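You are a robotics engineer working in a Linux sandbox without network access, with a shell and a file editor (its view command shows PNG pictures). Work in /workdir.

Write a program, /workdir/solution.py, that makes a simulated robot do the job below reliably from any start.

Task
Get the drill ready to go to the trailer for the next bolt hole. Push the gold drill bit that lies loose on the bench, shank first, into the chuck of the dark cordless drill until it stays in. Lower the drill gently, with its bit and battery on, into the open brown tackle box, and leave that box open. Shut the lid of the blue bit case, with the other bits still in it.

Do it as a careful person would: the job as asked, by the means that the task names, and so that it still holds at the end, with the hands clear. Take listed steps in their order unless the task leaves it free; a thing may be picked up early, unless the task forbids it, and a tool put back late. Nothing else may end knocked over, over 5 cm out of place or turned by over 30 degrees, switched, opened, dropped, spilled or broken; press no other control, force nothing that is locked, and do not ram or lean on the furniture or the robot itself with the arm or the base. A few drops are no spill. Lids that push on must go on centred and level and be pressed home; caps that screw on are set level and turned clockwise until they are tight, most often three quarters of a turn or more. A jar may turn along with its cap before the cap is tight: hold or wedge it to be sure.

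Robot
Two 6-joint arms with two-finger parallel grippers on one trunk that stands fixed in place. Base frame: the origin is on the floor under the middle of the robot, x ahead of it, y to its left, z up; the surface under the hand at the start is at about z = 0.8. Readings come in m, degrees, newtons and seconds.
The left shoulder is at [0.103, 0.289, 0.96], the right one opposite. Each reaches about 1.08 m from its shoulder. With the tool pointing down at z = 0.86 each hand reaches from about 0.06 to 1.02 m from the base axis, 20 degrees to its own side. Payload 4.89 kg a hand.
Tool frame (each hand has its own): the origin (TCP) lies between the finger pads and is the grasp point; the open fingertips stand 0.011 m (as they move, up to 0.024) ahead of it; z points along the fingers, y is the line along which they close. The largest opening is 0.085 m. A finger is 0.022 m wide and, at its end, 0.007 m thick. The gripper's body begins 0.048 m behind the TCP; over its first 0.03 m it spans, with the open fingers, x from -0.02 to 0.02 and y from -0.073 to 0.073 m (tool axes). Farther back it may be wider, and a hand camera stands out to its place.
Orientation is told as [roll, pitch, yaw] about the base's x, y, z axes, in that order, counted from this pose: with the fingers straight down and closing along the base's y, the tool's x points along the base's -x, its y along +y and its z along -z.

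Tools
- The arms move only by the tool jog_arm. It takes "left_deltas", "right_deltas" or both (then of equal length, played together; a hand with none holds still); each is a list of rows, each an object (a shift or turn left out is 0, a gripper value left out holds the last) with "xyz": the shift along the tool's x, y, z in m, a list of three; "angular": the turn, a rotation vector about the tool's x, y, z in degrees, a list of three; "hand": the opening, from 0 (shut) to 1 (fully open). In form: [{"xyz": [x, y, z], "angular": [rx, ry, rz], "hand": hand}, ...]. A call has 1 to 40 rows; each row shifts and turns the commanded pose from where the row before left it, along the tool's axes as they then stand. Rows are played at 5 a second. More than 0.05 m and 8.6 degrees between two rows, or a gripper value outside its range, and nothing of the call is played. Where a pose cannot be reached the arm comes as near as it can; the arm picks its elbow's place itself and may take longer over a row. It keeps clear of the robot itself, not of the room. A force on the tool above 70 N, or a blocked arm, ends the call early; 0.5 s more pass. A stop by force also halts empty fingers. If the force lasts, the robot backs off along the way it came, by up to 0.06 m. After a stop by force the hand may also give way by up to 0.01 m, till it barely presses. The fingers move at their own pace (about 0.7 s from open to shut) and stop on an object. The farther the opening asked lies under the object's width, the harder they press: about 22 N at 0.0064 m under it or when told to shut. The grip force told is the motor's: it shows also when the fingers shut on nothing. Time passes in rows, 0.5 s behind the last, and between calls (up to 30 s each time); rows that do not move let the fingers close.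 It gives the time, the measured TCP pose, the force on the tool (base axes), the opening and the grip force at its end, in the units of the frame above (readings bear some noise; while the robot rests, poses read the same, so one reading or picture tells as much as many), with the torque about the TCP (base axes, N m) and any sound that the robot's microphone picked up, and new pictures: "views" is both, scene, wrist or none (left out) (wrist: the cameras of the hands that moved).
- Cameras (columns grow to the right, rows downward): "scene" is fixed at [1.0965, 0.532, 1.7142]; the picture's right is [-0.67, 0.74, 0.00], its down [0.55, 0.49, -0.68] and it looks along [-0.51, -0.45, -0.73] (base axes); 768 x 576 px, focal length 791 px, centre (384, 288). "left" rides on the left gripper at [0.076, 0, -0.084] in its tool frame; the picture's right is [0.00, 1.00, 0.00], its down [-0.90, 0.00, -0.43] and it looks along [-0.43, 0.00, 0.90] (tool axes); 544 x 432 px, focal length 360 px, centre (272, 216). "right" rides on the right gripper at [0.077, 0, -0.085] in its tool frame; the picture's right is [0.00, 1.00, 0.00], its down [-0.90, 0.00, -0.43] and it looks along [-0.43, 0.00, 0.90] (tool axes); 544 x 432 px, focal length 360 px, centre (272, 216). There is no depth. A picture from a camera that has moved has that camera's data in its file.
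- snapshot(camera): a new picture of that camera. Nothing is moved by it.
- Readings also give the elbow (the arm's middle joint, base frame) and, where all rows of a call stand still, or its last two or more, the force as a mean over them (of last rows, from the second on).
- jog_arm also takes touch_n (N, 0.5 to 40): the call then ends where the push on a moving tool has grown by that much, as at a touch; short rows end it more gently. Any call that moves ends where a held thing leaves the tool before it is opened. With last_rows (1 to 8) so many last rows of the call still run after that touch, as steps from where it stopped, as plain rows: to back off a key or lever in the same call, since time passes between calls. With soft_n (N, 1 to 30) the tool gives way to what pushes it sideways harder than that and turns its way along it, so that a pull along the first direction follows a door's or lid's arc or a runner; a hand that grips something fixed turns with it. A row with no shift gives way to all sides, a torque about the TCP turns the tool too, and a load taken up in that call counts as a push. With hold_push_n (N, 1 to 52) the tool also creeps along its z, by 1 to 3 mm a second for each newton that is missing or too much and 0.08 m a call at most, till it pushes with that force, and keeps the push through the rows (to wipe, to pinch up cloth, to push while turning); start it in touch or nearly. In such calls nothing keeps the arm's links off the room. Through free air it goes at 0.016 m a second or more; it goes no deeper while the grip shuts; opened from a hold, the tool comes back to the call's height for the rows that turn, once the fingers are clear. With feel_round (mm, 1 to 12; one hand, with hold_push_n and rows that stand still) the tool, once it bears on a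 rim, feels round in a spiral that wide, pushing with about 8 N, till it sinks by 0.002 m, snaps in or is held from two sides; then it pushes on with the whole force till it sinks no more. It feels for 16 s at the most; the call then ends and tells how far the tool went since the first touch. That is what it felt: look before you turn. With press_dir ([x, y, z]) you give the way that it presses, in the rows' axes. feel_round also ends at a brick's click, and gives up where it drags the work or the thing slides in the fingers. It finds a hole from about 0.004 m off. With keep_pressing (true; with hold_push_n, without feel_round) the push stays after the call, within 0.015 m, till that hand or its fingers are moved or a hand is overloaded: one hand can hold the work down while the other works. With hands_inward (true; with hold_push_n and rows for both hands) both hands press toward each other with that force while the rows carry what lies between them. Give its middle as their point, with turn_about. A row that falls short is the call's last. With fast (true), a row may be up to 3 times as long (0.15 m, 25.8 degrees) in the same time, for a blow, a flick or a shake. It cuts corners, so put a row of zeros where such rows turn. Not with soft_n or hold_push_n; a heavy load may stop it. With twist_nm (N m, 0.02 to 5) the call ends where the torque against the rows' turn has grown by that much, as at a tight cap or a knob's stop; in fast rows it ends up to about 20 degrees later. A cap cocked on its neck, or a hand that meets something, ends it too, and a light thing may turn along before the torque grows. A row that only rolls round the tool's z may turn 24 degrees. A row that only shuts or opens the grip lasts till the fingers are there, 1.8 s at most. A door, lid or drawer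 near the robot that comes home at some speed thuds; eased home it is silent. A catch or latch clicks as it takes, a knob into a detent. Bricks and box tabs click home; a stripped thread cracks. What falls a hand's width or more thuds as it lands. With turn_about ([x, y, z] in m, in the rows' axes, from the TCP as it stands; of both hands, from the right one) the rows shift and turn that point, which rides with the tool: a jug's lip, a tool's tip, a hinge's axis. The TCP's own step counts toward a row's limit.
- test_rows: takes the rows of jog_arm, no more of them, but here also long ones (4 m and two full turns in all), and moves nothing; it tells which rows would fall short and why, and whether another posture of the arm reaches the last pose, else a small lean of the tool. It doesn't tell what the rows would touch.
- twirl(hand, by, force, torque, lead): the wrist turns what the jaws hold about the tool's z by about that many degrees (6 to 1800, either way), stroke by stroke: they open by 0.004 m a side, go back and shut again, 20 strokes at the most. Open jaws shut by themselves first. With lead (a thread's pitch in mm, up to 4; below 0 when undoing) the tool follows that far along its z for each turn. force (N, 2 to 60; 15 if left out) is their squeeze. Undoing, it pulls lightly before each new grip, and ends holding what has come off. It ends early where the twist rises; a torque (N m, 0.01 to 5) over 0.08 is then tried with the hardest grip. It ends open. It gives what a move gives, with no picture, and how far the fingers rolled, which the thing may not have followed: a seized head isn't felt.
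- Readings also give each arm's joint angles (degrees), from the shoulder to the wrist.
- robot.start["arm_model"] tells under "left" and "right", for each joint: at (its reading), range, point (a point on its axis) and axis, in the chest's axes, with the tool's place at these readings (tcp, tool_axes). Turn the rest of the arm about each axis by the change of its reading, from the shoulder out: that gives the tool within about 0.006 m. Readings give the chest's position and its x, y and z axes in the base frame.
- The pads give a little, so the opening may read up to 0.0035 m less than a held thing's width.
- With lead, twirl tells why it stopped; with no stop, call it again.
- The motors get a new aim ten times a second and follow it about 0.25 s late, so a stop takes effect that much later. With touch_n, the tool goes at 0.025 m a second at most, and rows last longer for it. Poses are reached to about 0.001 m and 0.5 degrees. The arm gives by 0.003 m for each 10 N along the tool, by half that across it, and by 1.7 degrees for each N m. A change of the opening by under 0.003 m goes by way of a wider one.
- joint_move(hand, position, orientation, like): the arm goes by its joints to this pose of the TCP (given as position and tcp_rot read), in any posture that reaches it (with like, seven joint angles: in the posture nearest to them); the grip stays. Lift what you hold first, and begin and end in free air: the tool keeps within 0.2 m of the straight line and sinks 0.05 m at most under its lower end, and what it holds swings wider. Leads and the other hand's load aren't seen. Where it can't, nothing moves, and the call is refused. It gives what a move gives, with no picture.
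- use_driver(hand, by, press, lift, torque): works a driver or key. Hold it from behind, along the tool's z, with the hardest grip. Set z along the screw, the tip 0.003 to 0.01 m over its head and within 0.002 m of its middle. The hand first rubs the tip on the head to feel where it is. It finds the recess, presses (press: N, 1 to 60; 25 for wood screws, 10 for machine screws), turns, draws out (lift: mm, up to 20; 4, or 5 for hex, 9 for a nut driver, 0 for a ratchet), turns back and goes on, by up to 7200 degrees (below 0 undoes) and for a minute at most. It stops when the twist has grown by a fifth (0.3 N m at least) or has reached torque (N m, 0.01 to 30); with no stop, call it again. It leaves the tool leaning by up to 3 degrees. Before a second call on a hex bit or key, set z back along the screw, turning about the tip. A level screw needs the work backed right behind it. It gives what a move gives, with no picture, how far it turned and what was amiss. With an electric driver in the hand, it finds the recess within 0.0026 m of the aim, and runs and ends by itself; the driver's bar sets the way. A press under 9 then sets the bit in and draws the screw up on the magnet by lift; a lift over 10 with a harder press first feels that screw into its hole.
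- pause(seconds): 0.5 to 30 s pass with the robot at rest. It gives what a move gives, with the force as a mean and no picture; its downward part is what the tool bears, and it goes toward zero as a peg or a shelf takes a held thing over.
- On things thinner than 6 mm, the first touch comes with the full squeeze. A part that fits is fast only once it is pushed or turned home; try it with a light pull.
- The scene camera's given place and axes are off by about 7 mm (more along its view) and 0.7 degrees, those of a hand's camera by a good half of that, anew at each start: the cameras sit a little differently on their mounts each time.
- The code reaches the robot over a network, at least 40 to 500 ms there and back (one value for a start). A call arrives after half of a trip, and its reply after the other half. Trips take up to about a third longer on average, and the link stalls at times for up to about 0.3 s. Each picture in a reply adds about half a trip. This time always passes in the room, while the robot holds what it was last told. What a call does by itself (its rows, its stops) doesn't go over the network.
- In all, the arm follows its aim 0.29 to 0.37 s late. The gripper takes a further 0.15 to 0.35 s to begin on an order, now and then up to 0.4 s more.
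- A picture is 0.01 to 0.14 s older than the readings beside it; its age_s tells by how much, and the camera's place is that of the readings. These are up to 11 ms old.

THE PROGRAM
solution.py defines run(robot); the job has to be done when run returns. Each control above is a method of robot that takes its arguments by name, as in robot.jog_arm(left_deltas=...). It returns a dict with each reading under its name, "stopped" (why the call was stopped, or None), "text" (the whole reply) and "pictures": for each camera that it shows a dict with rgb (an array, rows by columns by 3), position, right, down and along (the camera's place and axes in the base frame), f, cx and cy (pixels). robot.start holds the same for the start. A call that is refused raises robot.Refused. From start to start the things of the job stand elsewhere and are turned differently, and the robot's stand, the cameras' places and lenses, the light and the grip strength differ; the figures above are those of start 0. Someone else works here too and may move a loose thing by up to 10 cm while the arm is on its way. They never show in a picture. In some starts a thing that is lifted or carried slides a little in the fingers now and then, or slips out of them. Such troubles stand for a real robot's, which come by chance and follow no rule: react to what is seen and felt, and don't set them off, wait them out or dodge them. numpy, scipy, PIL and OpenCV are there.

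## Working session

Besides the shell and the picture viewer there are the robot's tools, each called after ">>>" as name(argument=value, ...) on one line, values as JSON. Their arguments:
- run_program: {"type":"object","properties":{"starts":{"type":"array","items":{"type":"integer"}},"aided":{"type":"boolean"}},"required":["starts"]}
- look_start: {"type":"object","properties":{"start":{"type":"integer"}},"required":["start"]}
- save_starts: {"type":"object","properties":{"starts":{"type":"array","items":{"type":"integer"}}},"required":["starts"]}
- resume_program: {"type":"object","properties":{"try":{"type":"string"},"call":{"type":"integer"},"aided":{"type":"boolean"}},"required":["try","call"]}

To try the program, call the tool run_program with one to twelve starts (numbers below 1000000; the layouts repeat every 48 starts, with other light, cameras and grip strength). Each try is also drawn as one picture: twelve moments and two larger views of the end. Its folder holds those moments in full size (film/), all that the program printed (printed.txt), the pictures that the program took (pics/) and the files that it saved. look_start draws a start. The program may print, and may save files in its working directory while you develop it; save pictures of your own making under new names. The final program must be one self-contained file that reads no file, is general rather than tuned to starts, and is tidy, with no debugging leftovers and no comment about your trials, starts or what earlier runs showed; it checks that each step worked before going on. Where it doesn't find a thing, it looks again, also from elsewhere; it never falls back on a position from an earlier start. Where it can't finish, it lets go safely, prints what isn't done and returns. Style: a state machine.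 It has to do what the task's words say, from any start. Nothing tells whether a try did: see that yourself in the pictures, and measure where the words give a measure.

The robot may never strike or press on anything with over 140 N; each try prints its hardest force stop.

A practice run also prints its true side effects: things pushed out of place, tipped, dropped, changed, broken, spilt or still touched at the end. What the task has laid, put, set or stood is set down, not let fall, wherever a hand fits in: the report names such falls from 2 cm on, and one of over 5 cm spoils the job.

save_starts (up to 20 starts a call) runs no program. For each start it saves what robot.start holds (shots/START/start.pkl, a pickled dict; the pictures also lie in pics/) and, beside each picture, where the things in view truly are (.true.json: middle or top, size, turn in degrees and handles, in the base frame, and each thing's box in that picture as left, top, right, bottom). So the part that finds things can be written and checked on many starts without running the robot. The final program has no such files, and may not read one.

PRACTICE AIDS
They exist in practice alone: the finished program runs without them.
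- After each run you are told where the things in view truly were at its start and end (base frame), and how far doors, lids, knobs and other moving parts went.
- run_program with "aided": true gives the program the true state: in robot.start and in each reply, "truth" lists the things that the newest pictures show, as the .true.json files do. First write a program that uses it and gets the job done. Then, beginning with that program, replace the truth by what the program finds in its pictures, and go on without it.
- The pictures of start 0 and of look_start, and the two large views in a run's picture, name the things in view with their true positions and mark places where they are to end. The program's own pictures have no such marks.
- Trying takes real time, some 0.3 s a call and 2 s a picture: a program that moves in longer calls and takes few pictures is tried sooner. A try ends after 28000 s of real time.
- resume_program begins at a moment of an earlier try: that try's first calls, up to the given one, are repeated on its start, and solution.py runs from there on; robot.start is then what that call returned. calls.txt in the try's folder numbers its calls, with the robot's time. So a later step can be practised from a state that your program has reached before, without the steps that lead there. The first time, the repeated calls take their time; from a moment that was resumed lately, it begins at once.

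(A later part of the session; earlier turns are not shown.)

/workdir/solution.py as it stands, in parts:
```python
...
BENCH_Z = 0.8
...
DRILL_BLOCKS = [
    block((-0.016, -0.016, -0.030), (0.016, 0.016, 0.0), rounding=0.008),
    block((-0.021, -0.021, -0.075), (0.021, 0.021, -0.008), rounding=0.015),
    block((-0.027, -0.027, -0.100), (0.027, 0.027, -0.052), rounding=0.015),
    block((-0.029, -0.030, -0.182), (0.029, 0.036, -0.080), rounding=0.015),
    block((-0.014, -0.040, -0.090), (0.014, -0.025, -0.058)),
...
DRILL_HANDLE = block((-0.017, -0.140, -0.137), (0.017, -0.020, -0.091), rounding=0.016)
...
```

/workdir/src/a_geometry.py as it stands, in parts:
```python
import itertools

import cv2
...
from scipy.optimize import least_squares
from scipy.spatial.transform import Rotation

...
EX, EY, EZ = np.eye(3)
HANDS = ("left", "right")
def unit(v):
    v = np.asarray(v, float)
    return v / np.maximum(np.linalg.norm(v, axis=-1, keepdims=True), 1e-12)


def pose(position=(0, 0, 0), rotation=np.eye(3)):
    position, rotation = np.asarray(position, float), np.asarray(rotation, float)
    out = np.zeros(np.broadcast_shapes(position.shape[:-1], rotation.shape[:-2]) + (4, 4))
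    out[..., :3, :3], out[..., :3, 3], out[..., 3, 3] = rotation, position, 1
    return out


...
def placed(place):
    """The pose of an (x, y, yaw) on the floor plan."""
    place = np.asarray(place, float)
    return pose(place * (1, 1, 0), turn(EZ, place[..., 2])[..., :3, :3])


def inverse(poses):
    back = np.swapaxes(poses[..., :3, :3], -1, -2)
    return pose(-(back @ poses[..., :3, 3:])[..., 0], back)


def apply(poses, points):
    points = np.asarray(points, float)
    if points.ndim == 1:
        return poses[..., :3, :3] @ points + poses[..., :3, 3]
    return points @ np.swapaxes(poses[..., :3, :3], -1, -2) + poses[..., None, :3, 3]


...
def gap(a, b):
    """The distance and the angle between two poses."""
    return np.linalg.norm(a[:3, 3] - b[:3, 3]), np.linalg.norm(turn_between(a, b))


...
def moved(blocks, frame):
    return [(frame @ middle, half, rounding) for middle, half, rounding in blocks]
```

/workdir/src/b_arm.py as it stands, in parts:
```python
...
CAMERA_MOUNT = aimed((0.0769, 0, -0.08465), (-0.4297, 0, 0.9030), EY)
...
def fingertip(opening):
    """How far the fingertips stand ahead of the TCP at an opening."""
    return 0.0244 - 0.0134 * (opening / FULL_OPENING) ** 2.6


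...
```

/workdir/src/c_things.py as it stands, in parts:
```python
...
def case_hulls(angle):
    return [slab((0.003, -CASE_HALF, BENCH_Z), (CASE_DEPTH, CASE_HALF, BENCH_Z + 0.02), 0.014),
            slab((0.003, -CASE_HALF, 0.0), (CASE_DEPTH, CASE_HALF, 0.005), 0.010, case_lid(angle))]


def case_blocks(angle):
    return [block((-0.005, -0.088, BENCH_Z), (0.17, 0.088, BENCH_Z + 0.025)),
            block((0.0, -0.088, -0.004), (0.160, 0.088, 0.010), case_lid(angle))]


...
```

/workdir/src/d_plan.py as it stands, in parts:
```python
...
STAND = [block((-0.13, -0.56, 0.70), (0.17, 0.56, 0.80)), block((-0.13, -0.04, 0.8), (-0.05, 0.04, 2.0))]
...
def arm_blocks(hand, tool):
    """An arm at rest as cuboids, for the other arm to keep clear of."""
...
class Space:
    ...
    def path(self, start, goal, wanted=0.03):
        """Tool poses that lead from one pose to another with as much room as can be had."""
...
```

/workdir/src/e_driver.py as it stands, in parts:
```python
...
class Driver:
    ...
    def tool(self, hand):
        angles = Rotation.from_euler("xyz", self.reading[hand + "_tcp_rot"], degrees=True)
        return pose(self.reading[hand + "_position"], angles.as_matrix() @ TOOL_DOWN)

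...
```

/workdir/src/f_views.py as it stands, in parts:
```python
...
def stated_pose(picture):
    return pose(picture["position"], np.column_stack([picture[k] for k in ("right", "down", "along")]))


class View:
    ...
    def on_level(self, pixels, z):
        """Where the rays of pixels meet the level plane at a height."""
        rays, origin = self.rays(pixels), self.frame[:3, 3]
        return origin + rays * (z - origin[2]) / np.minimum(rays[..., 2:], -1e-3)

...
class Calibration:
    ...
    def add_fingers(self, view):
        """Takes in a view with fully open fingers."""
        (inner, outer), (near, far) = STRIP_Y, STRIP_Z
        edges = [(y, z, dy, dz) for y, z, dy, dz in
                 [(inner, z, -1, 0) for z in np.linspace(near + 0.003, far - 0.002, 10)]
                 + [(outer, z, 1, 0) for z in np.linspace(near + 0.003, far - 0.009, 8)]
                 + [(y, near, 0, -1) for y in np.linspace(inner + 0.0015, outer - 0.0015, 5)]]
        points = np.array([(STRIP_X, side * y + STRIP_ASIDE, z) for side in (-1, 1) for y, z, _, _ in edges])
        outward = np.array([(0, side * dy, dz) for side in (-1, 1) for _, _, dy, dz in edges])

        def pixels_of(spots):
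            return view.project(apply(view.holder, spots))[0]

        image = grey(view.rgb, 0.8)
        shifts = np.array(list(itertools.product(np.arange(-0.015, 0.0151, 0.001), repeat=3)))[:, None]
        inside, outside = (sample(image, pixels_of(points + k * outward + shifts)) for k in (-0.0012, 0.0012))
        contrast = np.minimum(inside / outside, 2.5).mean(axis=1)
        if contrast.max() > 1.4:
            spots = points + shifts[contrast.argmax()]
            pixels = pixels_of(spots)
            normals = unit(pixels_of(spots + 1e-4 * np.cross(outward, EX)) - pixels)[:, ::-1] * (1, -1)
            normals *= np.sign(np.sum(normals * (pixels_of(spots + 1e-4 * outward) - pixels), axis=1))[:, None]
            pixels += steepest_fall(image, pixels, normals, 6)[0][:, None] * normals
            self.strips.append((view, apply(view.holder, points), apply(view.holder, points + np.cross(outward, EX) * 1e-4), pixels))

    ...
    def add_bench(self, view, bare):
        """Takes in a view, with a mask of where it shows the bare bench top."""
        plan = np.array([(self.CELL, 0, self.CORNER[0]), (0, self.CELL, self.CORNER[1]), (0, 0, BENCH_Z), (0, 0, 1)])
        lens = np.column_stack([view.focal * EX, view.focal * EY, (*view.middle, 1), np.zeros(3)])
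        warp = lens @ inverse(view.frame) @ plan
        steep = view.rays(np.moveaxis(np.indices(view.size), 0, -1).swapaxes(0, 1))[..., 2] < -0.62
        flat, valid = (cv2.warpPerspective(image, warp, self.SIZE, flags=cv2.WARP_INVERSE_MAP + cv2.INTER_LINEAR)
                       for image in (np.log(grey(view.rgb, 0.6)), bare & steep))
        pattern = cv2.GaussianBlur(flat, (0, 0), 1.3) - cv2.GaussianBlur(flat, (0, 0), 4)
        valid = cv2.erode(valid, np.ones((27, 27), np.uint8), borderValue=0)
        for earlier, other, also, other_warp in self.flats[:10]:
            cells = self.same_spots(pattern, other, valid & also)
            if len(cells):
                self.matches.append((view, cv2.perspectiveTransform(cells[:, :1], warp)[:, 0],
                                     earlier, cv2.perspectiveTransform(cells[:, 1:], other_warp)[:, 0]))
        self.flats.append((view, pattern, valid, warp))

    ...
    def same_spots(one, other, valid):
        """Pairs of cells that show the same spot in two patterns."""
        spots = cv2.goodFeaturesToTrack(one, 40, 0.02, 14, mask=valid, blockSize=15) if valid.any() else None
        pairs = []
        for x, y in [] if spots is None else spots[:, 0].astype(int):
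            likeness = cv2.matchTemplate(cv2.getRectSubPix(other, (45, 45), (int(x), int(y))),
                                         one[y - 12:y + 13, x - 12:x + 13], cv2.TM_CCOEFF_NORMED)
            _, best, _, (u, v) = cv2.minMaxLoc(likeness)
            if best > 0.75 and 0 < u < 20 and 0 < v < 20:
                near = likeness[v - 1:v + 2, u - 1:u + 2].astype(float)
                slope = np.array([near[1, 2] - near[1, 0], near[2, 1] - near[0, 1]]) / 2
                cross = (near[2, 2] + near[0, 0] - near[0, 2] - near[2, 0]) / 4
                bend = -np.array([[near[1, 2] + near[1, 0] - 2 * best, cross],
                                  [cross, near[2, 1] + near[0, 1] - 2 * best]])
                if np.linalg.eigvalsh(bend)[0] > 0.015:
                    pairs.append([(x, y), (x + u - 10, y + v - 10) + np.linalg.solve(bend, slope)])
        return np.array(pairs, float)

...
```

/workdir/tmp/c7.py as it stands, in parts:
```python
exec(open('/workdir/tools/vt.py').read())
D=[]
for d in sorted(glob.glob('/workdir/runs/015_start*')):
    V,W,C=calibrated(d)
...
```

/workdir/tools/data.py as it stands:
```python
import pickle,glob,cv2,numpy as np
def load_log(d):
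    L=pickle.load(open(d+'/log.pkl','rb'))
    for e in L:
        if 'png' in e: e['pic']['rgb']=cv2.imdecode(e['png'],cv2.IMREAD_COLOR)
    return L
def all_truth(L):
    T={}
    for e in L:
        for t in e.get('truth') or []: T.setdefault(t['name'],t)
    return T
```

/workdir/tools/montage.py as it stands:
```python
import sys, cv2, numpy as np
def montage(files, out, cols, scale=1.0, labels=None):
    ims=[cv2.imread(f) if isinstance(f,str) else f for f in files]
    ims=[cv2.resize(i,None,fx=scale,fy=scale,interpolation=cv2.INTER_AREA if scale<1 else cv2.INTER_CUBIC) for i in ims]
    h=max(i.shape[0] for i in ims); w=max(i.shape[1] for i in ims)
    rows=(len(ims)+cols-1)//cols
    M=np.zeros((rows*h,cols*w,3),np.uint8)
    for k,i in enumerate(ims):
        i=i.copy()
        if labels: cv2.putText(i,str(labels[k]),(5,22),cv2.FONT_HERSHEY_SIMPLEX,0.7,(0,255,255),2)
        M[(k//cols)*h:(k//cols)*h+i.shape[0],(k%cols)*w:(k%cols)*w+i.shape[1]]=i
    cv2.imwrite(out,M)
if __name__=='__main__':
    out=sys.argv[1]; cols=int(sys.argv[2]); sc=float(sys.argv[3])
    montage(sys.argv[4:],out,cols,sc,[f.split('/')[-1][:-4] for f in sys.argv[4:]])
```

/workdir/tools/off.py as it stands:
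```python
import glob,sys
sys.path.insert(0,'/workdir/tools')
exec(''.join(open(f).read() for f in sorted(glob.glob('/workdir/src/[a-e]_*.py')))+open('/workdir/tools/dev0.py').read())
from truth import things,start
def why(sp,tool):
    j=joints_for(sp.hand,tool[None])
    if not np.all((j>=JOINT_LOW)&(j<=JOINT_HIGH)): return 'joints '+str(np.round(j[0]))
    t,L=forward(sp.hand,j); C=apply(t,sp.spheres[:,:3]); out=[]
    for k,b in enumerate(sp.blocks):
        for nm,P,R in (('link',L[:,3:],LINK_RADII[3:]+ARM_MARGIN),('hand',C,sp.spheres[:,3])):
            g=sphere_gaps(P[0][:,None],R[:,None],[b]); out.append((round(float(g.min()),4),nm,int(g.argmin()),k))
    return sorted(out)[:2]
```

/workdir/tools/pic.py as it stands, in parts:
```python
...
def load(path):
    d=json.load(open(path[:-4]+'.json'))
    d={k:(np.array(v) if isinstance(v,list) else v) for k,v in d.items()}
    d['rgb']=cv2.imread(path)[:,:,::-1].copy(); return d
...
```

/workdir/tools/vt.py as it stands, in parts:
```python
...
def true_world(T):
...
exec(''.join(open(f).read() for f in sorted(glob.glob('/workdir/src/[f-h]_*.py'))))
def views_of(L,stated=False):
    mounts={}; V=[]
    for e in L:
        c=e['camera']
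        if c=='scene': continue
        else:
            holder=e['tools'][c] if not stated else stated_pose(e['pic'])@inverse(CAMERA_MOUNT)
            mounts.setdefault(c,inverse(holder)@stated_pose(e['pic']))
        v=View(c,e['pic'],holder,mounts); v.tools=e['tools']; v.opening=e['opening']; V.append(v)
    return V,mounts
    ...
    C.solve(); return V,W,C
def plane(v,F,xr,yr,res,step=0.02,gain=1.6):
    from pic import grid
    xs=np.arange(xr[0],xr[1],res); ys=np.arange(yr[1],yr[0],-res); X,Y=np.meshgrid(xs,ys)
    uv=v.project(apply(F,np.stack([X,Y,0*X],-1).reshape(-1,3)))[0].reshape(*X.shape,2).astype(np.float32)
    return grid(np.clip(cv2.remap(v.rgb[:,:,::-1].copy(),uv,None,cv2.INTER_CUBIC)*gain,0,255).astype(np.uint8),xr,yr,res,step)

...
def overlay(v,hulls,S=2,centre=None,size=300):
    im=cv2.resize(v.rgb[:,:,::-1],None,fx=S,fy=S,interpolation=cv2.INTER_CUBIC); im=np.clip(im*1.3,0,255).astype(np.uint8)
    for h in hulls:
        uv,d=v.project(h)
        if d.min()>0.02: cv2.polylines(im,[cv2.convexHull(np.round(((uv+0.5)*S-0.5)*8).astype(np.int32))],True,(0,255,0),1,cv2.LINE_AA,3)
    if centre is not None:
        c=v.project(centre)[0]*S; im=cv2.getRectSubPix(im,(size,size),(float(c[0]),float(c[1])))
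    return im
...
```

View /workdir/tmp/m.png

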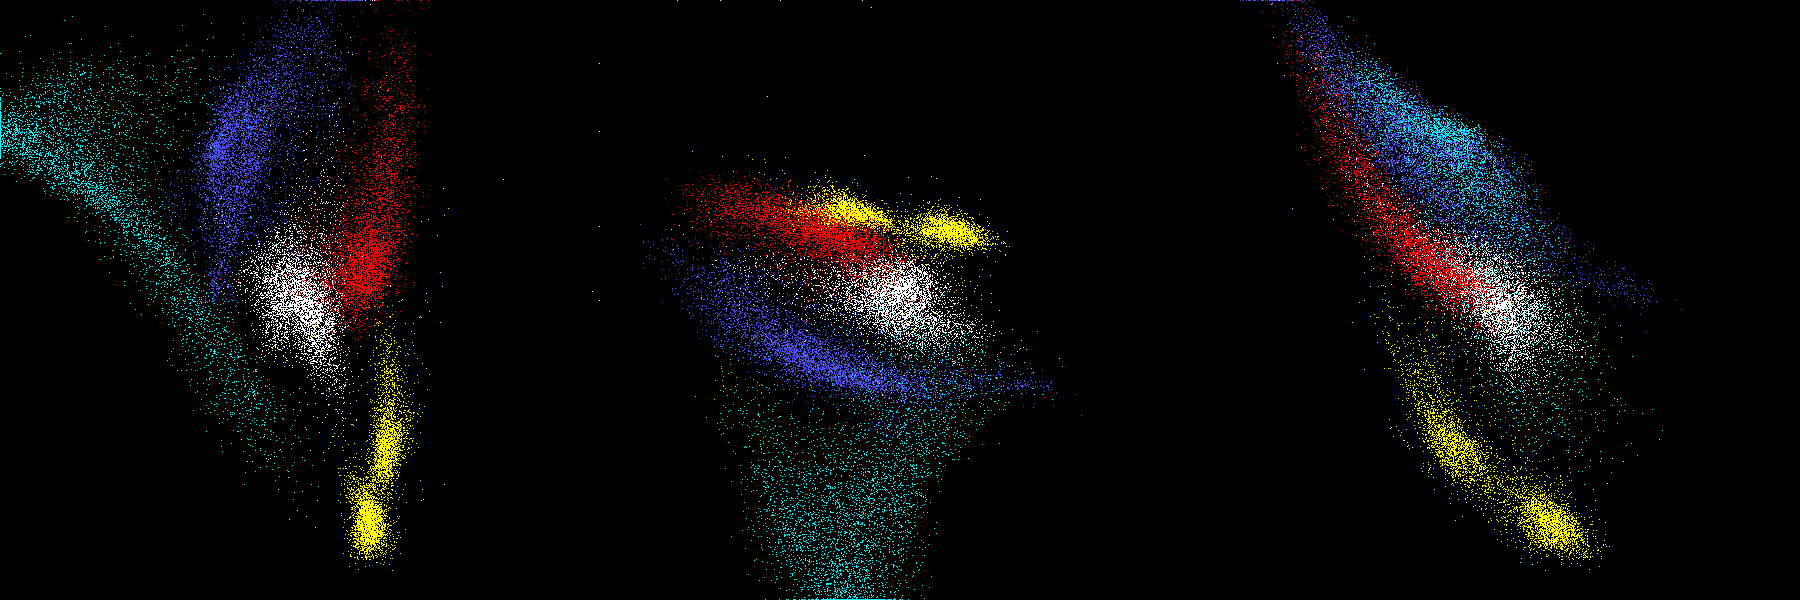

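```bash
cd /workdir; cat > tmp/c9.py <<'E'
import pickle,cv2,numpy as np,sys
from scipy.optimize import minimize
sys.path.insert(0,'/workdir/tools'); from montage import montage
np.set_printoptions(precision=3,suppress=True,linewidth=160)
D=pickle.load(open('/workdir/tmp/lab.pkl','rb')); rng=np.random.default_rng(0)
X=[];Y=[];G=[];g=0
for V in D:
  for cam in ('left','right'):
    for c,r,l in V:
      if c!=cam: continue
      b=cv2.GaussianBlur(r.astype(np.float32),(0,0),1.2)
      for k in range(6):
        p=b[l==k]
        if k==0: p=p[(p[:,1]>110)&(p[:,2]>0.85*p[:,0])] if len(p) else p
        if len(p)>200: X.append(p[rng.choice(len(p),60)]); Y+=[k]*60; G+=[g]*60
    g+=1
X=np.vstack(X);Y=np.array(Y);G=np.array(G)
def feat(x,k):
    x=np.maximum(x-(k[0],0,k[1]),0)+k[2]; l=np.log(x); return np.stack([l[...,1],l[...,0]-l[...,1],l[...,2]-l[...,1]],-1)
def model(k,show=False):
    F=feat(X,k); ref=np.array([np.median(F[(G==i)&(Y==1)],0) for i in range(g)]); ref-=ref.mean(0); ref[:,0]=0; F=F-ref[G]
    M=[(np.median(F[Y==c],0),1.3*np.mean(np.abs(F[Y==c]-np.median(F[Y==c],0)),0)) for c in range(6)]
    ll=np.stack([-3.5*np.log1p((((F-m)/s)**2).sum(1)/4)-np.log(s).sum() for m,s in M],1); P=np.exp(ll); P/=P.sum(1,keepdims=True)
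    if show:
        for c in range(6): print(c,M[c][0],M[c][1],np.bincount(P[Y==c].argmax(1),minlength=6)/np.sum(Y==c))
        return M,ref
    return -np.log(P[np.arange(len(Y)),Y]+0.02).mean()
r=minimize(model,[10,15,15],method='Nelder-Mead',options=dict(maxfev=120,initial_simplex=[[10,15,15],[20,15,15],[10,30,15],[10,15,40]])); print(r.x,r.fun)
M,ref=model(r.x,True); print(ref.std(0))
cols=np.array([(90,90,90),(255,255,255),(0,0,255),(255,255,0),(255,80,80),(0,255,255)]); ims=[]
for i in (0,2,5,9):
  for j in (3,5,6):
    c,rgb,l=D[i][j]; F=feat(cv2.GaussianBlur(rgb.astype(np.float32),(0,0),1.2),r.x)-ref[2*i+(c=='right')]
    P=np.exp(np.stack([-3.5*np.log1p((((F-m)/s)**2).sum(-1)/4)-np.log(s).sum() for m,s in M],-1)); P/=P.sum(-1,keepdims=True)
    ims.append((P@cols).astype(np.uint8))
montage(ims,'/workdir/tmp/m.png',4,0.8)
E
python3 tmp/c9.py
```

```text
[ 3.723 13.655 15.639] 0.24021045818189535
0 [ 5.182  0.032 -0.063] [0.203 0.018 0.022] [0.953 0.032 0.    0.002 0.012 0.   ]
1 [ 4.761  0.076 -0.124] [0.203 0.026 0.036] [0.057 0.874 0.045 0.001 0.018 0.005]
2 [ 4.413  0.128 -0.118] [0.228 0.02  0.031] [0.002 0.08  0.911 0.    0.007 0.   ]
3 [ 4.574 -0.14   0.   ] [0.263 0.092 0.076] [0.018 0.121 0.    0.834 0.027 0.   ]
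4 [ 4.405  0.001 -0.006] [0.304 0.023 0.038] [0.064 0.016 0.004 0.009 0.906 0.   ]
5 [ 4.814  0.157 -0.336] [0.334 0.011 0.032] [0.001 0.008 0.014 0.    0.    0.977]
[0.    0.021 0.023]
```

View /workdir/tmp/m.png

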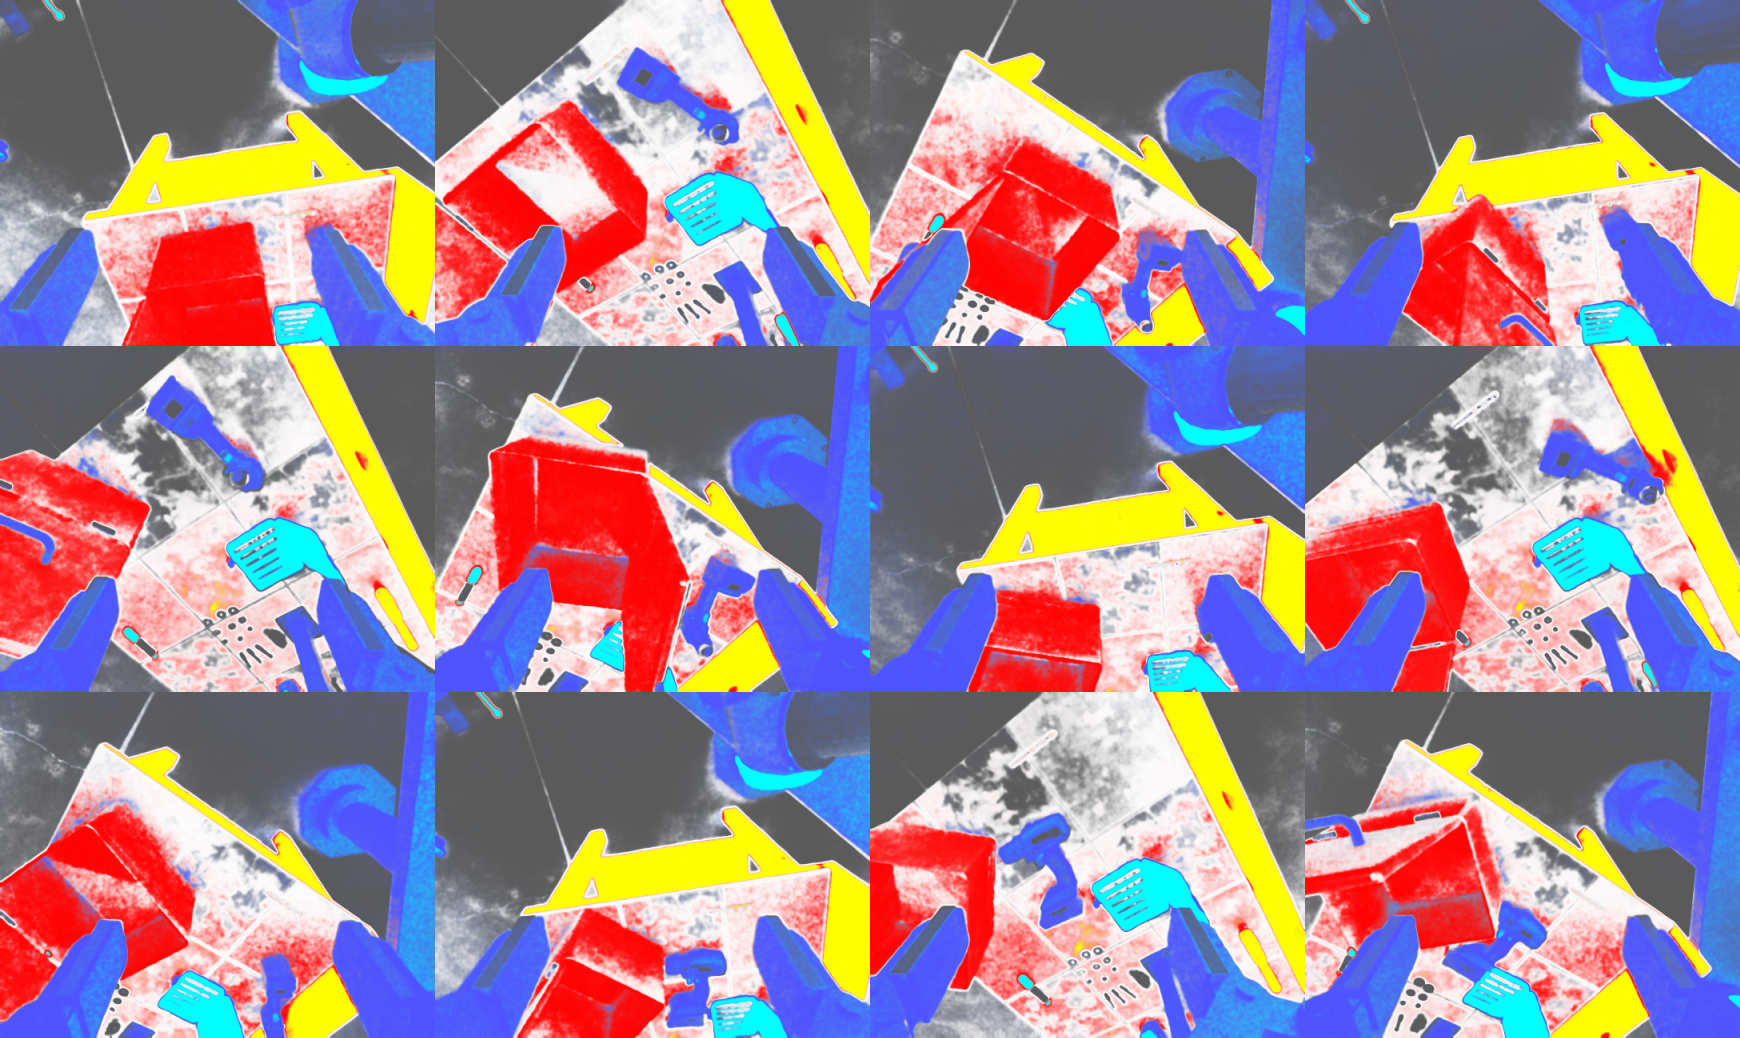

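```bash
cd /workdir; cat > src/f_views.py.new <<'E'
# ======================================================================================
# Pictures: their geometry, and what each pixel's colour says about the surface it shows.
# ======================================================================================

SURFACES = ("floor", "bench", "box", "case", "drill", "wood")
# For each surface: log of green, of red over green and of blue over green, then their spreads.
TINTS = np.array([(5.18, 0.032, -0.063, 0.22, 0.018, 0.022),
                  (4.76, 0.076, -0.124, 0.21, 0.026, 0.036),
                  (4.41, 0.128, -0.118, 0.23, 0.020, 0.031),
                  (4.57, -0.170, 0.010, 0.26, 0.070, 0.060),
                  (4.40, 0.001, -0.006, 0.30, 0.023, 0.038),
                  (4.81, 0.157, -0.336, 0.33, 0.013, 0.034)], np.float32)
BLACK_LEVEL = np.array([-11.9, -15.6, -2.0], np.float32)


def tints(rgb, blur):
    logs = np.log(np.maximum(cv2.GaussianBlur(rgb.astype(np.float32), (0, 0), blur) - BLACK_LEVEL, 12))
    return np.stack([logs[..., 1], logs[..., 0] - logs[..., 1], logs[..., 2] - logs[..., 1]], axis=-1)


def likelihoods(tint):
    """How well a tint suits each surface, along a new first axis."""
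    return np.stack([(1 + np.sum(((tint - row[:3]) / row[3:]) ** 2, axis=-1) / 4) ** -3.5 / row[3:].prod()
                     for row in TINTS])


def colour_cast(views):
    """The shift of tint under which the views of one camera suit the surfaces best."""
    seen = np.vstack([view.tint[::12, ::12][view.hidden[::12, ::12] == 0] for view in views])
    casts = [np.array([0, a, b], np.float32) for a, b in itertools.product(np.arange(-0.09, 0.091, 0.006), repeat=2)]
    return max(casts, key=lambda cast: np.log(likelihoods(seen - cast).sum(axis=0) + 20).sum())


def grey(rgb, blur):
    return cv2.GaussianBlur(rgb.astype(np.float32).mean(axis=2), (0, 0), blur) + 10


def sample(image, pixels):
    return map_coordinates(image, [pixels[..., 1], pixels[..., 0]], order=1, mode="nearest")


def peak_of(values, steps):
    """For each row of values, the step at the middle of its highest peak."""
    weights = np.maximum(values - 0.6 * values.max(axis=1, keepdims=True), 0) + 1e-9
    weights *= np.abs(steps - steps[values.argmax(axis=1), None]) < 3
    return weights @ steps / weights.sum(axis=1)


def corners(solid):
    frame, half, _ = solid
    return apply(frame, list(itertools.product(*[(-h, h) for h in half])))


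class Camera:
    """How a hand's camera sits on its tool, and its colour cast."""

    def __init__(self):
        self.mount, self.cast = CAMERA_MOUNT, np.zeros(3, np.float32)


class View:
    """A hand camera's picture. `hidden` marks where the robot itself is in the way."""

    def __init__(self, camera, picture, opening, other_arm):
        self.camera, self.rgb = camera, np.asarray(picture["rgb"], np.uint8)
        axes = np.column_stack([picture[key] for key in ("right", "down", "along")])
        self.tool = pose(picture["position"], Rotation.from_matrix(axes).as_matrix()) @ inverse(CAMERA_MOUNT)
        self.focal, self.middle = picture["f"], np.array([picture["cx"], picture["cy"]]) - 0.5
        self.size = np.array(self.rgb.shape[1::-1])
        self.tint = tints(self.rgb, 1.0)
        half, tip = opening / 2, fingertip(opening)
        fingers = [[(x, side * y, z) for x in (-0.013, 0.0125) for y, z in
                    ((half - 0.002, tip), (half + 0.012, tip), (half - 0.002, -0.07), (half + 0.04, -0.05))]
                   for side in (-1, 1)]
        self.robot_hulls = [apply(self.tool, finger) for finger in fingers] + [corners(b) for b in other_arm + STAND]

    @property
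    def frame(self):
        return self.tool @ self.camera.mount

    @property
    def hidden(self):
        return self.mask(self.robot_hulls)

    @functools.cached_property
    def shares(self):
        """For each surface, how likely each pixel is to show it."""
        likely = likelihoods(self.tint - self.camera.cast)
        likely[0] += 1
        return dict(zip(SURFACES, likely / likely.sum(axis=0)))

    def project(self, points):
        """The pixels of points; those behind the camera land far outside the picture."""
        seen = apply(inverse(self.frame), points)
        return self.middle + self.focal * seen[..., :2] / np.maximum(seen[..., 2:], 1e-5)

    def shows(self, pixels, border=2):
        return np.all((pixels >= border) & (pixels <= self.size - 1 - border), axis=-1)

    def rays(self, pixels):
        flat = (np.asarray(pixels, float) - self.middle) / self.focal
        return unit(np.concatenate([flat, np.ones_like(flat[..., :1])], axis=-1) @ self.frame[:3, :3].T)

    def on_level(self, pixels, z):
        """Where the rays of pixels meet the level plane at a height."""
        rays, origin = self.rays(pixels), self.frame[:3, 3]
        return origin + rays * (z - origin[2]) / np.minimum(rays[..., 2:], -1e-3)

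    def mask(self, hulls):
        """The pixels that hulls cover."""
        mask, back = np.zeros(self.rgb.shape[:2], np.uint8), inverse(self.frame)
        for hull in hulls:
            seen = apply(back, hull)
            ahead, behind = seen[seen[:, 2] > 0.02], seen[seen[:, 2] <= 0.02]
            if len(ahead):
                share = (ahead[:, None, 2:] - 0.02) / (ahead[:, None, 2:] - behind[:, 2:])
                seen = np.vstack([ahead, (ahead[:, None] + share * (behind - ahead[:, None])).reshape(-1, 3)])
                pixels = self.middle + self.focal * seen[:, :2] / seen[:, 2:]
                cv2.fillConvexPoly(mask, cv2.convexHull(np.round(pixels * 8).astype(np.int32)), 1, shift=3)
        return mask

    def from_above(self, images, corner, cell, size):
        """Images of this view laid onto the level plane through a corner, and the warp that does so."""
        plan = np.column_stack([(cell, 0, 0, 0), (0, cell, 0, 0), (*corner, 1)])
        lens = np.column_stack([self.focal * EX, self.focal * EY, (*self.middle, 1), np.zeros(3)])
        warp = lens @ inverse(self.frame) @ plan
        return [cv2.warpPerspective(image, warp, size, flags=cv2.WARP_INVERSE_MAP + cv2.INTER_LINEAR)
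                for image in images], warp

    def steep(self, least):
        """The pixels whose rays go down by at least a sine."""
        return self.rays(np.moveaxis(np.indices(self.size), 0, -1).swapaxes(0, 1))[..., 2] < -least


# ======================================================================================
# Calibration of the hand cameras.
# ======================================================================================

MOUNT_ERROR = np.array([0.003, 0.003, 0.005, 0.35, 0.35, 0.35])
STRIP_X, STRIP_Y, STRIP_Z, STRIP_ASIDE = 0.011, (0.0435, 0.04855), (-0.0262, 0.0075), -0.0007


class Calibration:
    """Finds how the cameras truly sit: from the bright strips on the open fingers, and from the
    pattern of the bench top as seen from several sides."""

    def __init__(self, cameras):
        self.cameras, self.values = list(cameras), np.zeros(12)
        self.strips, self.patterns, self.matches = [], [], []

    def add_fingers(self, view):
        """Takes in a view with fully open fingers."""
        (inner, outer), (near, far) = STRIP_Y, STRIP_Z
        edges = ([(inner, z, -1, 0) for z in np.linspace(near + 0.003, far - 0.002, 10)]
                 + [(outer, z, 1, 0) for z in np.linspace(near + 0.003, far - 0.009, 8)]
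                 + [(y, near, 0, -1) for y in np.linspace(inner + 0.0015, outer - 0.0015, 5)])
        points = apply(view.tool, [(STRIP_X, side * y + STRIP_ASIDE, z) for side in (-1, 1) for y, z, _, _ in edges])
        outward = np.array([(0, side * y, z) for side in (-1, 1) for _, _, y, z in edges]) @ view.tool[:3, :3].T
        along = np.cross(outward, view.tool[:3, 0])
        image = grey(view.rgb, 0.8)
        shifts = np.array(list(itertools.product(np.arange(-0.015, 0.0151, 0.001), repeat=3)))[:, None]
        inside, outside = (sample(image, view.project(points + k * outward + shifts)) for k in (-0.0012, 0.0012))
        contrast = np.minimum(inside / outside, 2.5).mean(axis=1)
        if contrast.max() > 1.4:
            spots = points + shifts[contrast.argmax()]
            pixels = view.project(spots)
            normals = unit(view.project(spots + 1e-4 * along) - pixels)[:, ::-1] * (1, -1)
            normals *= np.sign(np.sum(normals * (view.project(spots + 1e-4 * outward) - pixels), axis=1))[:, None]
            steps = np.arange(-6.5, 6.6, 0.25)
            profiles = sample(image, pixels[:, None] + steps[:, None] * normals[:, None])
            pixels += peak_of(profiles[:, :-4] - profiles[:, 4:], steps[2:-2])[:, None] * normals
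            self.strips.append((view, points, along, pixels))

    def add_bench(self, view, bare):
        """Takes in a view, with a mask of where it shows the bare bench top."""
        (flat, valid), warp = view.from_above([np.log(grey(view.rgb, 0.6)), bare & view.steep(0.62)],
                                              (0.15, -0.55, BENCH_Z), 0.0015, (700, 740))
        pattern = cv2.GaussianBlur(flat, (0, 0), 1.3) - cv2.GaussianBlur(flat, (0, 0), 4)
        valid = cv2.erode(valid, np.ones((27, 27), np.uint8), borderValue=0)
        for earlier, other, also, other_warp in self.patterns[:10]:
            cells = self.same_spots(pattern, other, valid & also)
            if len(cells):
                self.matches.append((view, cv2.perspectiveTransform(cells[:, :1], warp)[:, 0],
                                     earlier, cv2.perspectiveTransform(cells[:, 1:], other_warp)[:, 0]))
        self.patterns.append((view, pattern, valid, warp))

    @staticmethod
    def same_spots(one, other, valid):
        """Pairs of cells that show the same spot in two patterns."""
        spots = cv2.goodFeaturesToTrack(one, 40, 0.02, 14, mask=valid, blockSize=15) if valid.any() else None
        pairs = []
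        for x, y in [] if spots is None else spots[:, 0].astype(int):
            likeness = cv2.matchTemplate(cv2.getRectSubPix(other, (45, 45), (int(x), int(y))),
                                         one[y - 12:y + 13, x - 12:x + 13], cv2.TM_CCOEFF_NORMED)
            _, best, _, (u, v) = cv2.minMaxLoc(likeness)
            if best > 0.75 and 0 < u < 20 and 0 < v < 20:
                near = likeness[v - 1:v + 2, u - 1:u + 2].astype(float)
                slope = np.array([near[1, 2] - near[1, 0], near[2, 1] - near[0, 1]]) / 2
                cross = (near[2, 2] + near[0, 0] - near[0, 2] - near[2, 0]) / 4
                bend = -np.array([[near[1, 2] + near[1, 0] - 2 * best, cross],
                                  [cross, near[2, 1] + near[0, 1] - 2 * best]])
                if np.linalg.eigvalsh(bend)[0] > 0.015:
                    pairs.append([(x, y), (x + u - 10, y + v - 10) + np.linalg.solve(bend, slope)])
        return np.array(pairs, float)

    def misfits(self, values):
        for camera, own in zip(self.cameras, values.reshape(2, 6) * MOUNT_ERROR):
            camera.mount = CAMERA_MOUNT @ nudge(own)
        misfits = [0.7 * values]
        for view, points, along, pixels in self.strips:
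            expected = view.project(points)
            way, off = unit(view.project(points + 1e-4 * along) - expected), pixels - expected
            misfits.append((off[:, 0] * way[:, 1] - off[:, 1] * way[:, 0]) / 0.4)
        for one, pixels, other, others in self.matches:
            apart = one.on_level(pixels, BENCH_Z) - other.on_level(others, BENCH_Z)
            misfits.append(apart[:, :2].ravel() / (0.0003 * np.sqrt(4 + len(apart))))
        return np.concatenate(misfits)

    def solve(self):
        self.values = least_squares(self.misfits, self.values, loss="soft_l1", max_nfev=25).x
        self.misfits(self.values)


E
mv src/f_views.py.new src/f_views.py
python3 - <<'E'
s=open('/workdir/src/a_geometry.py').read()
s=s.replace("import itertools\n","import functools\nimport itertools\nfrom dataclasses import dataclass, replace\n").replace("from scipy.spatial.transform","from scipy.spatial import ConvexHull\nfrom scipy.spatial.transform")
s=s.replace("def inverse(poses):",'''def nudge(values):
    """The pose of a shift followed by a rotation vector."""
    return pose(values[:3], Rotation.from_rotvec(values[3:], degrees=True).as_matrix())


def inverse(poses):''')
open('/workdir/src/a_geometry.py','w').write(s)
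E
cat > src/g_find.py <<'E'
# ======================================================================================
# Finding things: a coarse search by colour among voxels, then a fit of outlines to edges.
# ======================================================================================

WORK_CORNER, WORK_SIZE = np.array([0.10, -0.60]), np.array([1.15, 1.25])
PLACE_STEPS = np.array([0.001, 0.001, 0.3, 0.5])


@dataclass(frozen=True)
class Thing:
    """A thing on the bench. `place` is (x, y, yaw), and for the case also its lid's angle;
    `rest` tells which way the drill lies; `support` is the share of its outline that was seen."""

    kind: str
    place: tuple
    rest: int = 0
    support: float = 0.0

    @property
    def frame(self):
        return placed(self.place[:3]) @ (DRILL_RESTS[self.rest] if self.kind == "drill" else np.eye(4))

    @property
    def hulls(self):
        own = case_hulls(self.place[3]) if self.kind == "case" else HULLS[self.kind]
        frame = self.frame
        return [apply(frame, hull) for hull in own]

    @property
    def blocks(self):
        return moved(case_blocks(self.place[3]) if self.kind == "case" else BLOCKS[self.kind], self.frame)


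HULLS = {"wood": BOARD_HULLS, "box": BOX_HULLS, "drill": DRILL_HULLS}
BLOCKS = {"wood": BENCH_BLOCKS, "box": BOX_BLOCKS, "drill": DRILL_BLOCKS + [DRILL_HANDLE]}
FORMS = {"wood": [Thing("wood", (0, 0, 0))], "box": [Thing("box", (0, 0, 0))],
         "case": [Thing("case", (0, 0, 0, angle)) for angle in (112, 60, 0)],
         "drill": [Thing("drill", (0, 0, 0), rest) for rest in range(3)]}


def depth_in(hulls, points):
    """About how far points lie inside the union of hulls; below zero outside."""
    planes = [ConvexHull(hull).equations for hull in hulls]
    return np.max([-(points @ p[:, :3].T + p[:, 3]).max(axis=-1) for p in planes], axis=0)


def evidence(view, kind):
    """For each pixel, how much its colour speaks for and against a thing. Other things, which
    may stand in front of it, count for little."""
    shares, shown = view.shares, 1 - view.hidden
    bare = shares["floor"] + shares["bench"]
    return shares[kind] * shown, (bare + 0.3 * (1 - bare - shares[kind])) * shown


def candidates(kind, views, cell=0.01):
    """The places, best first, where a thing's shape is best filled with its colour in all views."""
    size = tuple(np.round(WORK_SIZE / cell).astype(int).tolist())
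    top = max(hull[:, 2].max() for hull in FORMS[kind][0].hulls)
    levels = BENCH_Z + 0.01 + (top - BENCH_Z) * np.array([0, 0.1, 0.22, 0.36, 0.55, 0.8])
    volume = np.zeros((len(levels), 2) + size[::-1], np.float32)
    for view in views:
        images = [cv2.GaussianBlur(image * view.steep(0.1), (0, 0), 2) for image in evidence(view, kind)]
        for layer, z in zip(volume, levels):
            if view.frame[2, 3] > z + 0.03:
                layer += view.from_above(images, (*WORK_CORNER, z), cell, size)[0]
    volume = (volume[:, 0] + 0.03) / (volume[:, 0] + 2 * volume[:, 1] + 0.3)
    found = []
    for form in FORMS[kind]:
        reach = int(min(0.5, max(np.linalg.norm(hull[:, :2], axis=1).max() for hull in form.hulls)) / cell) + 5
        x, y = np.meshgrid(*[cell * np.arange(-reach, reach + 1)] * 2)
        depth = np.array([depth_in(form.hulls, np.dstack([x, y, np.full_like(x, z)])) for z in levels])
        within = np.hypot(x, y) < cell * reach
        inside, around = within & (depth > -0.005), within & (depth < -0.012) & (depth > -0.04)
        kernels = (inside / inside.sum() - around / around.sum()).astype(np.float32)
        for yaw in np.arange(-180, 180, 7.5):
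            spin = cv2.getRotationMatrix2D((reach, reach), -yaw, 1)
            scores = sum(cv2.filter2D(layer, -1, cv2.warpAffine(kernel, spin, x.shape), borderType=cv2.BORDER_CONSTANT)
                         for layer, kernel in zip(volume, kernels) if kernel.any())
            _, score, _, at = cv2.minMaxLoc(scores)
            found.append((score, replace(form, place=(*WORK_CORNER + cell * np.array(at), yaw, *form.place[3:]))))
    distinct = []
    for _, thing in sorted(found, key=lambda pair: -pair[0]):
        if not any(thing.rest == other.rest and thing.place[3:] == other.place[3:]
                   and np.all(np.less(gap(thing.frame, other.frame), (0.08, 25))) for other in distinct):
            distinct.append(thing)
    return distinct


def outline(view, hulls, others, spacing=5):
    """Even points on the visible outline of hulls: for each, the two corners that it lies between
    (numbered through all hulls), its share of the way, and its outward normal in the picture."""
    points = np.vstack(hulls)
    pixels, ahead = view.project(points), apply(inverse(view.frame), points)[:, 2] > 0.03
    ends, shares, first = [np.zeros((0, 2), int)], [np.zeros(0)], 0
    for hull in hulls:
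        own = first + np.nonzero(ahead[first:first + len(hull)])[0]
        ring = own[cv2.convexHull(pixels[own].astype(np.float32), returnPoints=False)[:, 0]] if len(own) > 2 else []
        for a, b in zip(ring, np.roll(ring, -1)):
            count = min(200, int(np.linalg.norm(pixels[a] - pixels[b]) / spacing + 0.6))
            ends.append(np.tile((a, b), (count, 1)))
            shares.append((np.arange(count) + 0.5) / max(count, 1))
        first += len(hull)
    ends, shares = np.vstack(ends), np.concatenate(shares)[:, None]
    spots = points[ends[:, 0]] * (1 - shares) + points[ends[:, 1]] * shares
    at = view.project(spots)
    normals = unit(pixels[ends[:, 1]] - pixels[ends[:, 0]])[:, ::-1] * (1, -1)
    keep = view.shows(at, 5) & (sample(view.mask(hulls), at + 2.5 * normals) == 0)
    keep &= sample(cv2.dilate(view.hidden, np.ones((7, 7), np.uint8)), at) == 0
    keep[keep] = ~blocked(view.frame[:3, 3], spots[keep], others)
    return ends[keep], shares[keep], at[keep], normals[keep]


def blocked(eye, points, hulls):
    """Whether a hull stands between the eye and each point."""
    out = np.zeros(len(points), bool)
    for hull in hulls:
        planes = ConvexHull(hull).equations
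        height, rate = planes[:, :3] @ eye + planes[:, 3], (points - eye) @ planes[:, :3].T + 1e-12
        enters = np.where(rate < 0, -height / rate, 0).max(axis=1, initial=0)
        out |= enters < np.where(rate > 0, -height / rate, 0.98).min(axis=1, initial=0.98)
    return out


def edges(view, share, pixels, normals, reach):
    """Along each normal, how far off a sharp edge with more of a surface inside than outside lies,
    and how plain it is, from 0 to 1."""
    steps = np.arange(-reach - 3, reach + 3.1, 0.5)
    spots = pixels[:, None] + steps[:, None] * normals[:, None]
    tint = np.stack([sample(view.tint[..., k], spots) for k in range(3)], axis=-1) * (1, 3, 3)
    sharp = np.linalg.norm(tint[:, 7:-5] - tint[:, 5:-7], axis=-1)
    own = sample(share, spots)
    drop = (own[:, :-12] + own[:, 2:-10] - own[:, 10:-2] - own[:, 12:]) / 2
    strength = sharp * np.maximum(drop + 0.1 * own[:, :-12], 0)
    nearness = 1 - 0.5 * (steps[6:-6] / reach) ** 2
    return peak_of(strength * nearness, steps[6:-6]), np.minimum(strength.max(axis=1) / 0.03, 1)


def fit_outline(hulls_of, values, views, share_of, others=(), reaches=(14, 8, 4, 3), firmness=0.02):
    """Moves hulls, which `hulls_of` gives for values of about a millimetre's effect each, until
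    their outline lies on the edges in the views. Gives the values and the share that lies on edges."""
    values, first = np.array(values, float), np.array(values, float)
    for reach in reaches:
        marks = []
        for view in views:
            ends, shares, pixels, normals = outline(view, hulls_of(values), others)
            off, plain = edges(view, share_of(view), pixels, normals, reach)
            marks.append((view, ends, shares, pixels + off[:, None] * normals, normals, plain))

        def offsets(trial):
            points = np.vstack(hulls_of(trial))
            return np.concatenate([np.sum((view.project(points[ends[:, 0]] * (1 - shares) + points[ends[:, 1]] * shares)
                                           - found) * normals, axis=1) for view, ends, shares, found, normals, _ in marks])

        off, plain = offsets(values), np.concatenate([mark[-1] for mark in marks])
        if len(off) < 12:
            return values, 0.0
        slopes = np.column_stack([offsets(values + step) - off for step in np.eye(len(values))])
        change = np.zeros(len(values))
        for scale in np.linspace(reach, 0.25 * reach, 6):
            weighed = slopes.T * plain / (1 + ((off + slopes @ change) / scale) ** 2) ** 2
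            change = -np.linalg.solve(weighed @ slopes + firmness * np.eye(len(values)),
                                      weighed @ off + firmness * (values - first))
        values = values + change
    return values, float(np.mean(plain * (np.abs(off + slopes @ change) < 2)))


def refined(thing, views, others, **options):
    steps = PLACE_STEPS[:len(thing.place)]
    values, support = fit_outline(lambda v: replace(thing, place=tuple(v * steps)).hulls, thing.place / steps,
                                  views, lambda view: view.shares[thing.kind], others, **options)
    return replace(thing, place=tuple(values * steps), support=support)


def agreement(thing, views):
    """By how many pixels the colours within a thing's outline speak for it rather than against it."""
    return sum(np.subtract(*evidence(view, thing.kind))[view.mask(thing.hulls) > 0].sum() for view in views)


def find(kind, views, others=(), tries=4):
    """The best place of a thing in the views."""
    fits = [refined(thing, views, others) for thing in candidates(kind, views)[:tries]]
    return max(fits, key=lambda thing: thing.support * max(agreement(thing, views), 1))


E
python3 - <<'E'
s=open('/workdir/tools/vt.py').read()
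a=s.index('def views_of'); b=s.index('def plane')
s=s[:a]+'''def views_of(L):
    cams={h:Camera() for h in HANDS}; V=[]
    for e in L:
        c=e['camera']
        if c=='scene': continue
        o=HANDS[c=='left']; v=View(cams[c],e['pic'],e['opening'][c],arm_blocks(o,e['tools'][o])); v.hand=c; v.e=e; V.append(v)
    return V,cams
def true_things(W):
    yaw=lambda F:np.degrees(np.arctan2(F[1,0],F[0,0])); P=lambda F:(F[0,3],F[1,3],yaw(F))
    r=0 if W['drill'][2,2]>0.5 else 1 if W['drill'][2,0]>0 else 2
    T={'wood':Thing('wood',tuple(W['bench'])),'case':Thing('case',P(W['case'])+(W['lid'],)),'drill':Thing('drill',P(W['drill']@inverse(DRILL_RESTS[r])),r)}
    if 'box' in W: T['box']=Thing('box',P(W['box']))
    return T
def bare_of(v,T):
    cover=v.mask([h for t in T.values() for h in t.hulls]+[corners(T['wood'].blocks[2])])|v.hidden
    return v.mask([apply(T['wood'].frame,BENCH_TOP)])&(1-cv2.dilate(cover,np.ones((9,9),np.uint8)))
def calibrated(d,bench=True):
    L=load_log(d); W=true_world(all_truth(L)); V,cams=views_of(L); C=Calibration(cams.values())
    for v in V[:2]: C.add_fingers(v)
    C.solve()
    for h in HANDS: cams[h].cast=colour_cast([v for v in V if v.hand==h][:4])
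    if bench:
        for v in V[:8]: C.add_bench(v,bare_of(v,true_things(W)))
        C.solve()
    return V,W,C
'''+s[b:]
s=s.replace("uv=v.project(apply(F,np.stack([X,Y,0*X],-1).reshape(-1,3)))[0]","uv=v.project(apply(F,np.stack([X,Y,0*X],-1).reshape(-1,3)))").replace("uv,d=v.project(h)\n        if d.min()>0.02:","uv=v.project(h)\n        if abs(uv).max()<5000:").replace("c=v.project(centre)[0]*S","c=v.project(centre)*S")
open('/workdir/tools/vt.py','w').write(s)
E
cat > tmp/f1.py <<'E'
exec(open('/workdir/tools/vt.py').read())
import time
for d in sorted(glob.glob('/workdir/runs/015_start*'))[:12]:
    t=time.time(); V,W,C=calibrated(d); T=true_things(W); others=[]; out=[d[-2:],'%.0fs'%(time.time()-t)]
    for k in ('box','wood','case','drill'):
        t=time.time(); f=find(k,V,others); others+=f.hulls
        e=np.subtract(f.place,T[k].place); e[2]=(e[2]+180)%360-180; e[:2]=(T[k].frame[:3,:3].T@(e[0],e[1],0))[:2]*1000 if k!='drill' else e[:2]*1000
        out+=[k,np.round(e,1),'' if f.rest==T[k].rest else 'REST','%.2f %.0fs'%(f.support,time.time()-t)]
    print(*out,flush=True)
E
python3 tmp/f1.py
```

```text
49 9s box [121.8  -1.7  -0.8]  0.20 4s wood [-5.9  3.  -0.1]  0.71 4s case [-0.1  0.1  0.1  0.7]  0.86 5s drill [1.7 2.5 0.3]  0.82 5s
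52 9s box [  -2.8    1.5 -179.3]  0.68 4s wood [-6.8  1.8  0.1]  0.58 3s case [-0.8  0.4 -0.1  0.3]  0.83 4s drill [-0.8  1.7  0.1]  0.86 5s
53 9s box [  -1.6    2.3 -179.3]  0.64 4s wood [-9.8  0.7 -0.1]  0.64 4s case [-0.6 -0.7 -0.2  0.5]  0.87 4s drill [1.8 0.2 0.4]  0.83 5s
54 8s box [  -0.4    0.9 -179.8]  0.59 4s wood [-7.2  3.6 -0.2]  0.73 3s case [-1.4 -0.1 -0.2  0.1]  0.88 5s drill [-2.   1.9  0.1]  0.72 6s
55 8s box [  -1.5    0.9 -179.5]  0.67 3s wood [-11.3   1.1   0.3]  0.61 3s case [-2.6 -1.1  0.  -0. ]  0.88 4s drill [-1.1  1.9  0.2]  0.82 5s
56 9s box [3.3 0.  0.7]  0.88 4s wood [-12.   -1.9   0.6]  0.67 4s case [-1.  -0.3  0.  -0. ]  0.86 5s drill [ 1.2  0.9 -0.1]  0.77 5s
57 8s box [ -0.8   0.7 179.5]  0.57 4s wood [-20.9   3.9   0. ]  0.68 3s case [-1.1  0.4 -0.1  0.5]  0.91 4s drill [-0.1  3.9 -0.8]  0.85 5s
58 8s box [ 1.3 -0.8  0.3]  0.79 3s wood [-7.3  1.8 -0.1]  0.70 4s case [-0.2  0.5  0.1  0.5]  0.93 4s drill [-1.3  0.9 -0.6]  0.89 6s
59 8s box [ -0.4   0.1 179.1]  0.61 3s wood [-5.8  2.7 -0.1]  0.78 3s case [-2.4 -0.4  0.2  0.4]  0.85 4s drill [ 0.5 -0.7 -0.8]  0.65 5s
73 7s box [ -0.3   0.1 179.5]  0.60 3s wood [-11.    0.    0.1]  0.64 3s case [-0.6  0.5  0.2  0.7]  0.95 3s drill [-0.7 -2.4  0.6]  0.81 4s
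76 7s box [ -1.    0.8 179.9]  0.60 3s wood [-12.5  -0.2   0.5]  0.64 3s case [-0.4  0.4 -0.3  0.5]  0.86 5s drill [-2.  -1.4  0.3]  0.77 6s
78 9s box [ 1.6 -0.2  0.2]  0.92 4s wood [-7.4  1.3  0.1]  0.56 4s case [-0.6  1.5 -0.2  0.1]  0.90 5s drill [-0.1  1.3 -0.5]  0.76 6s
```

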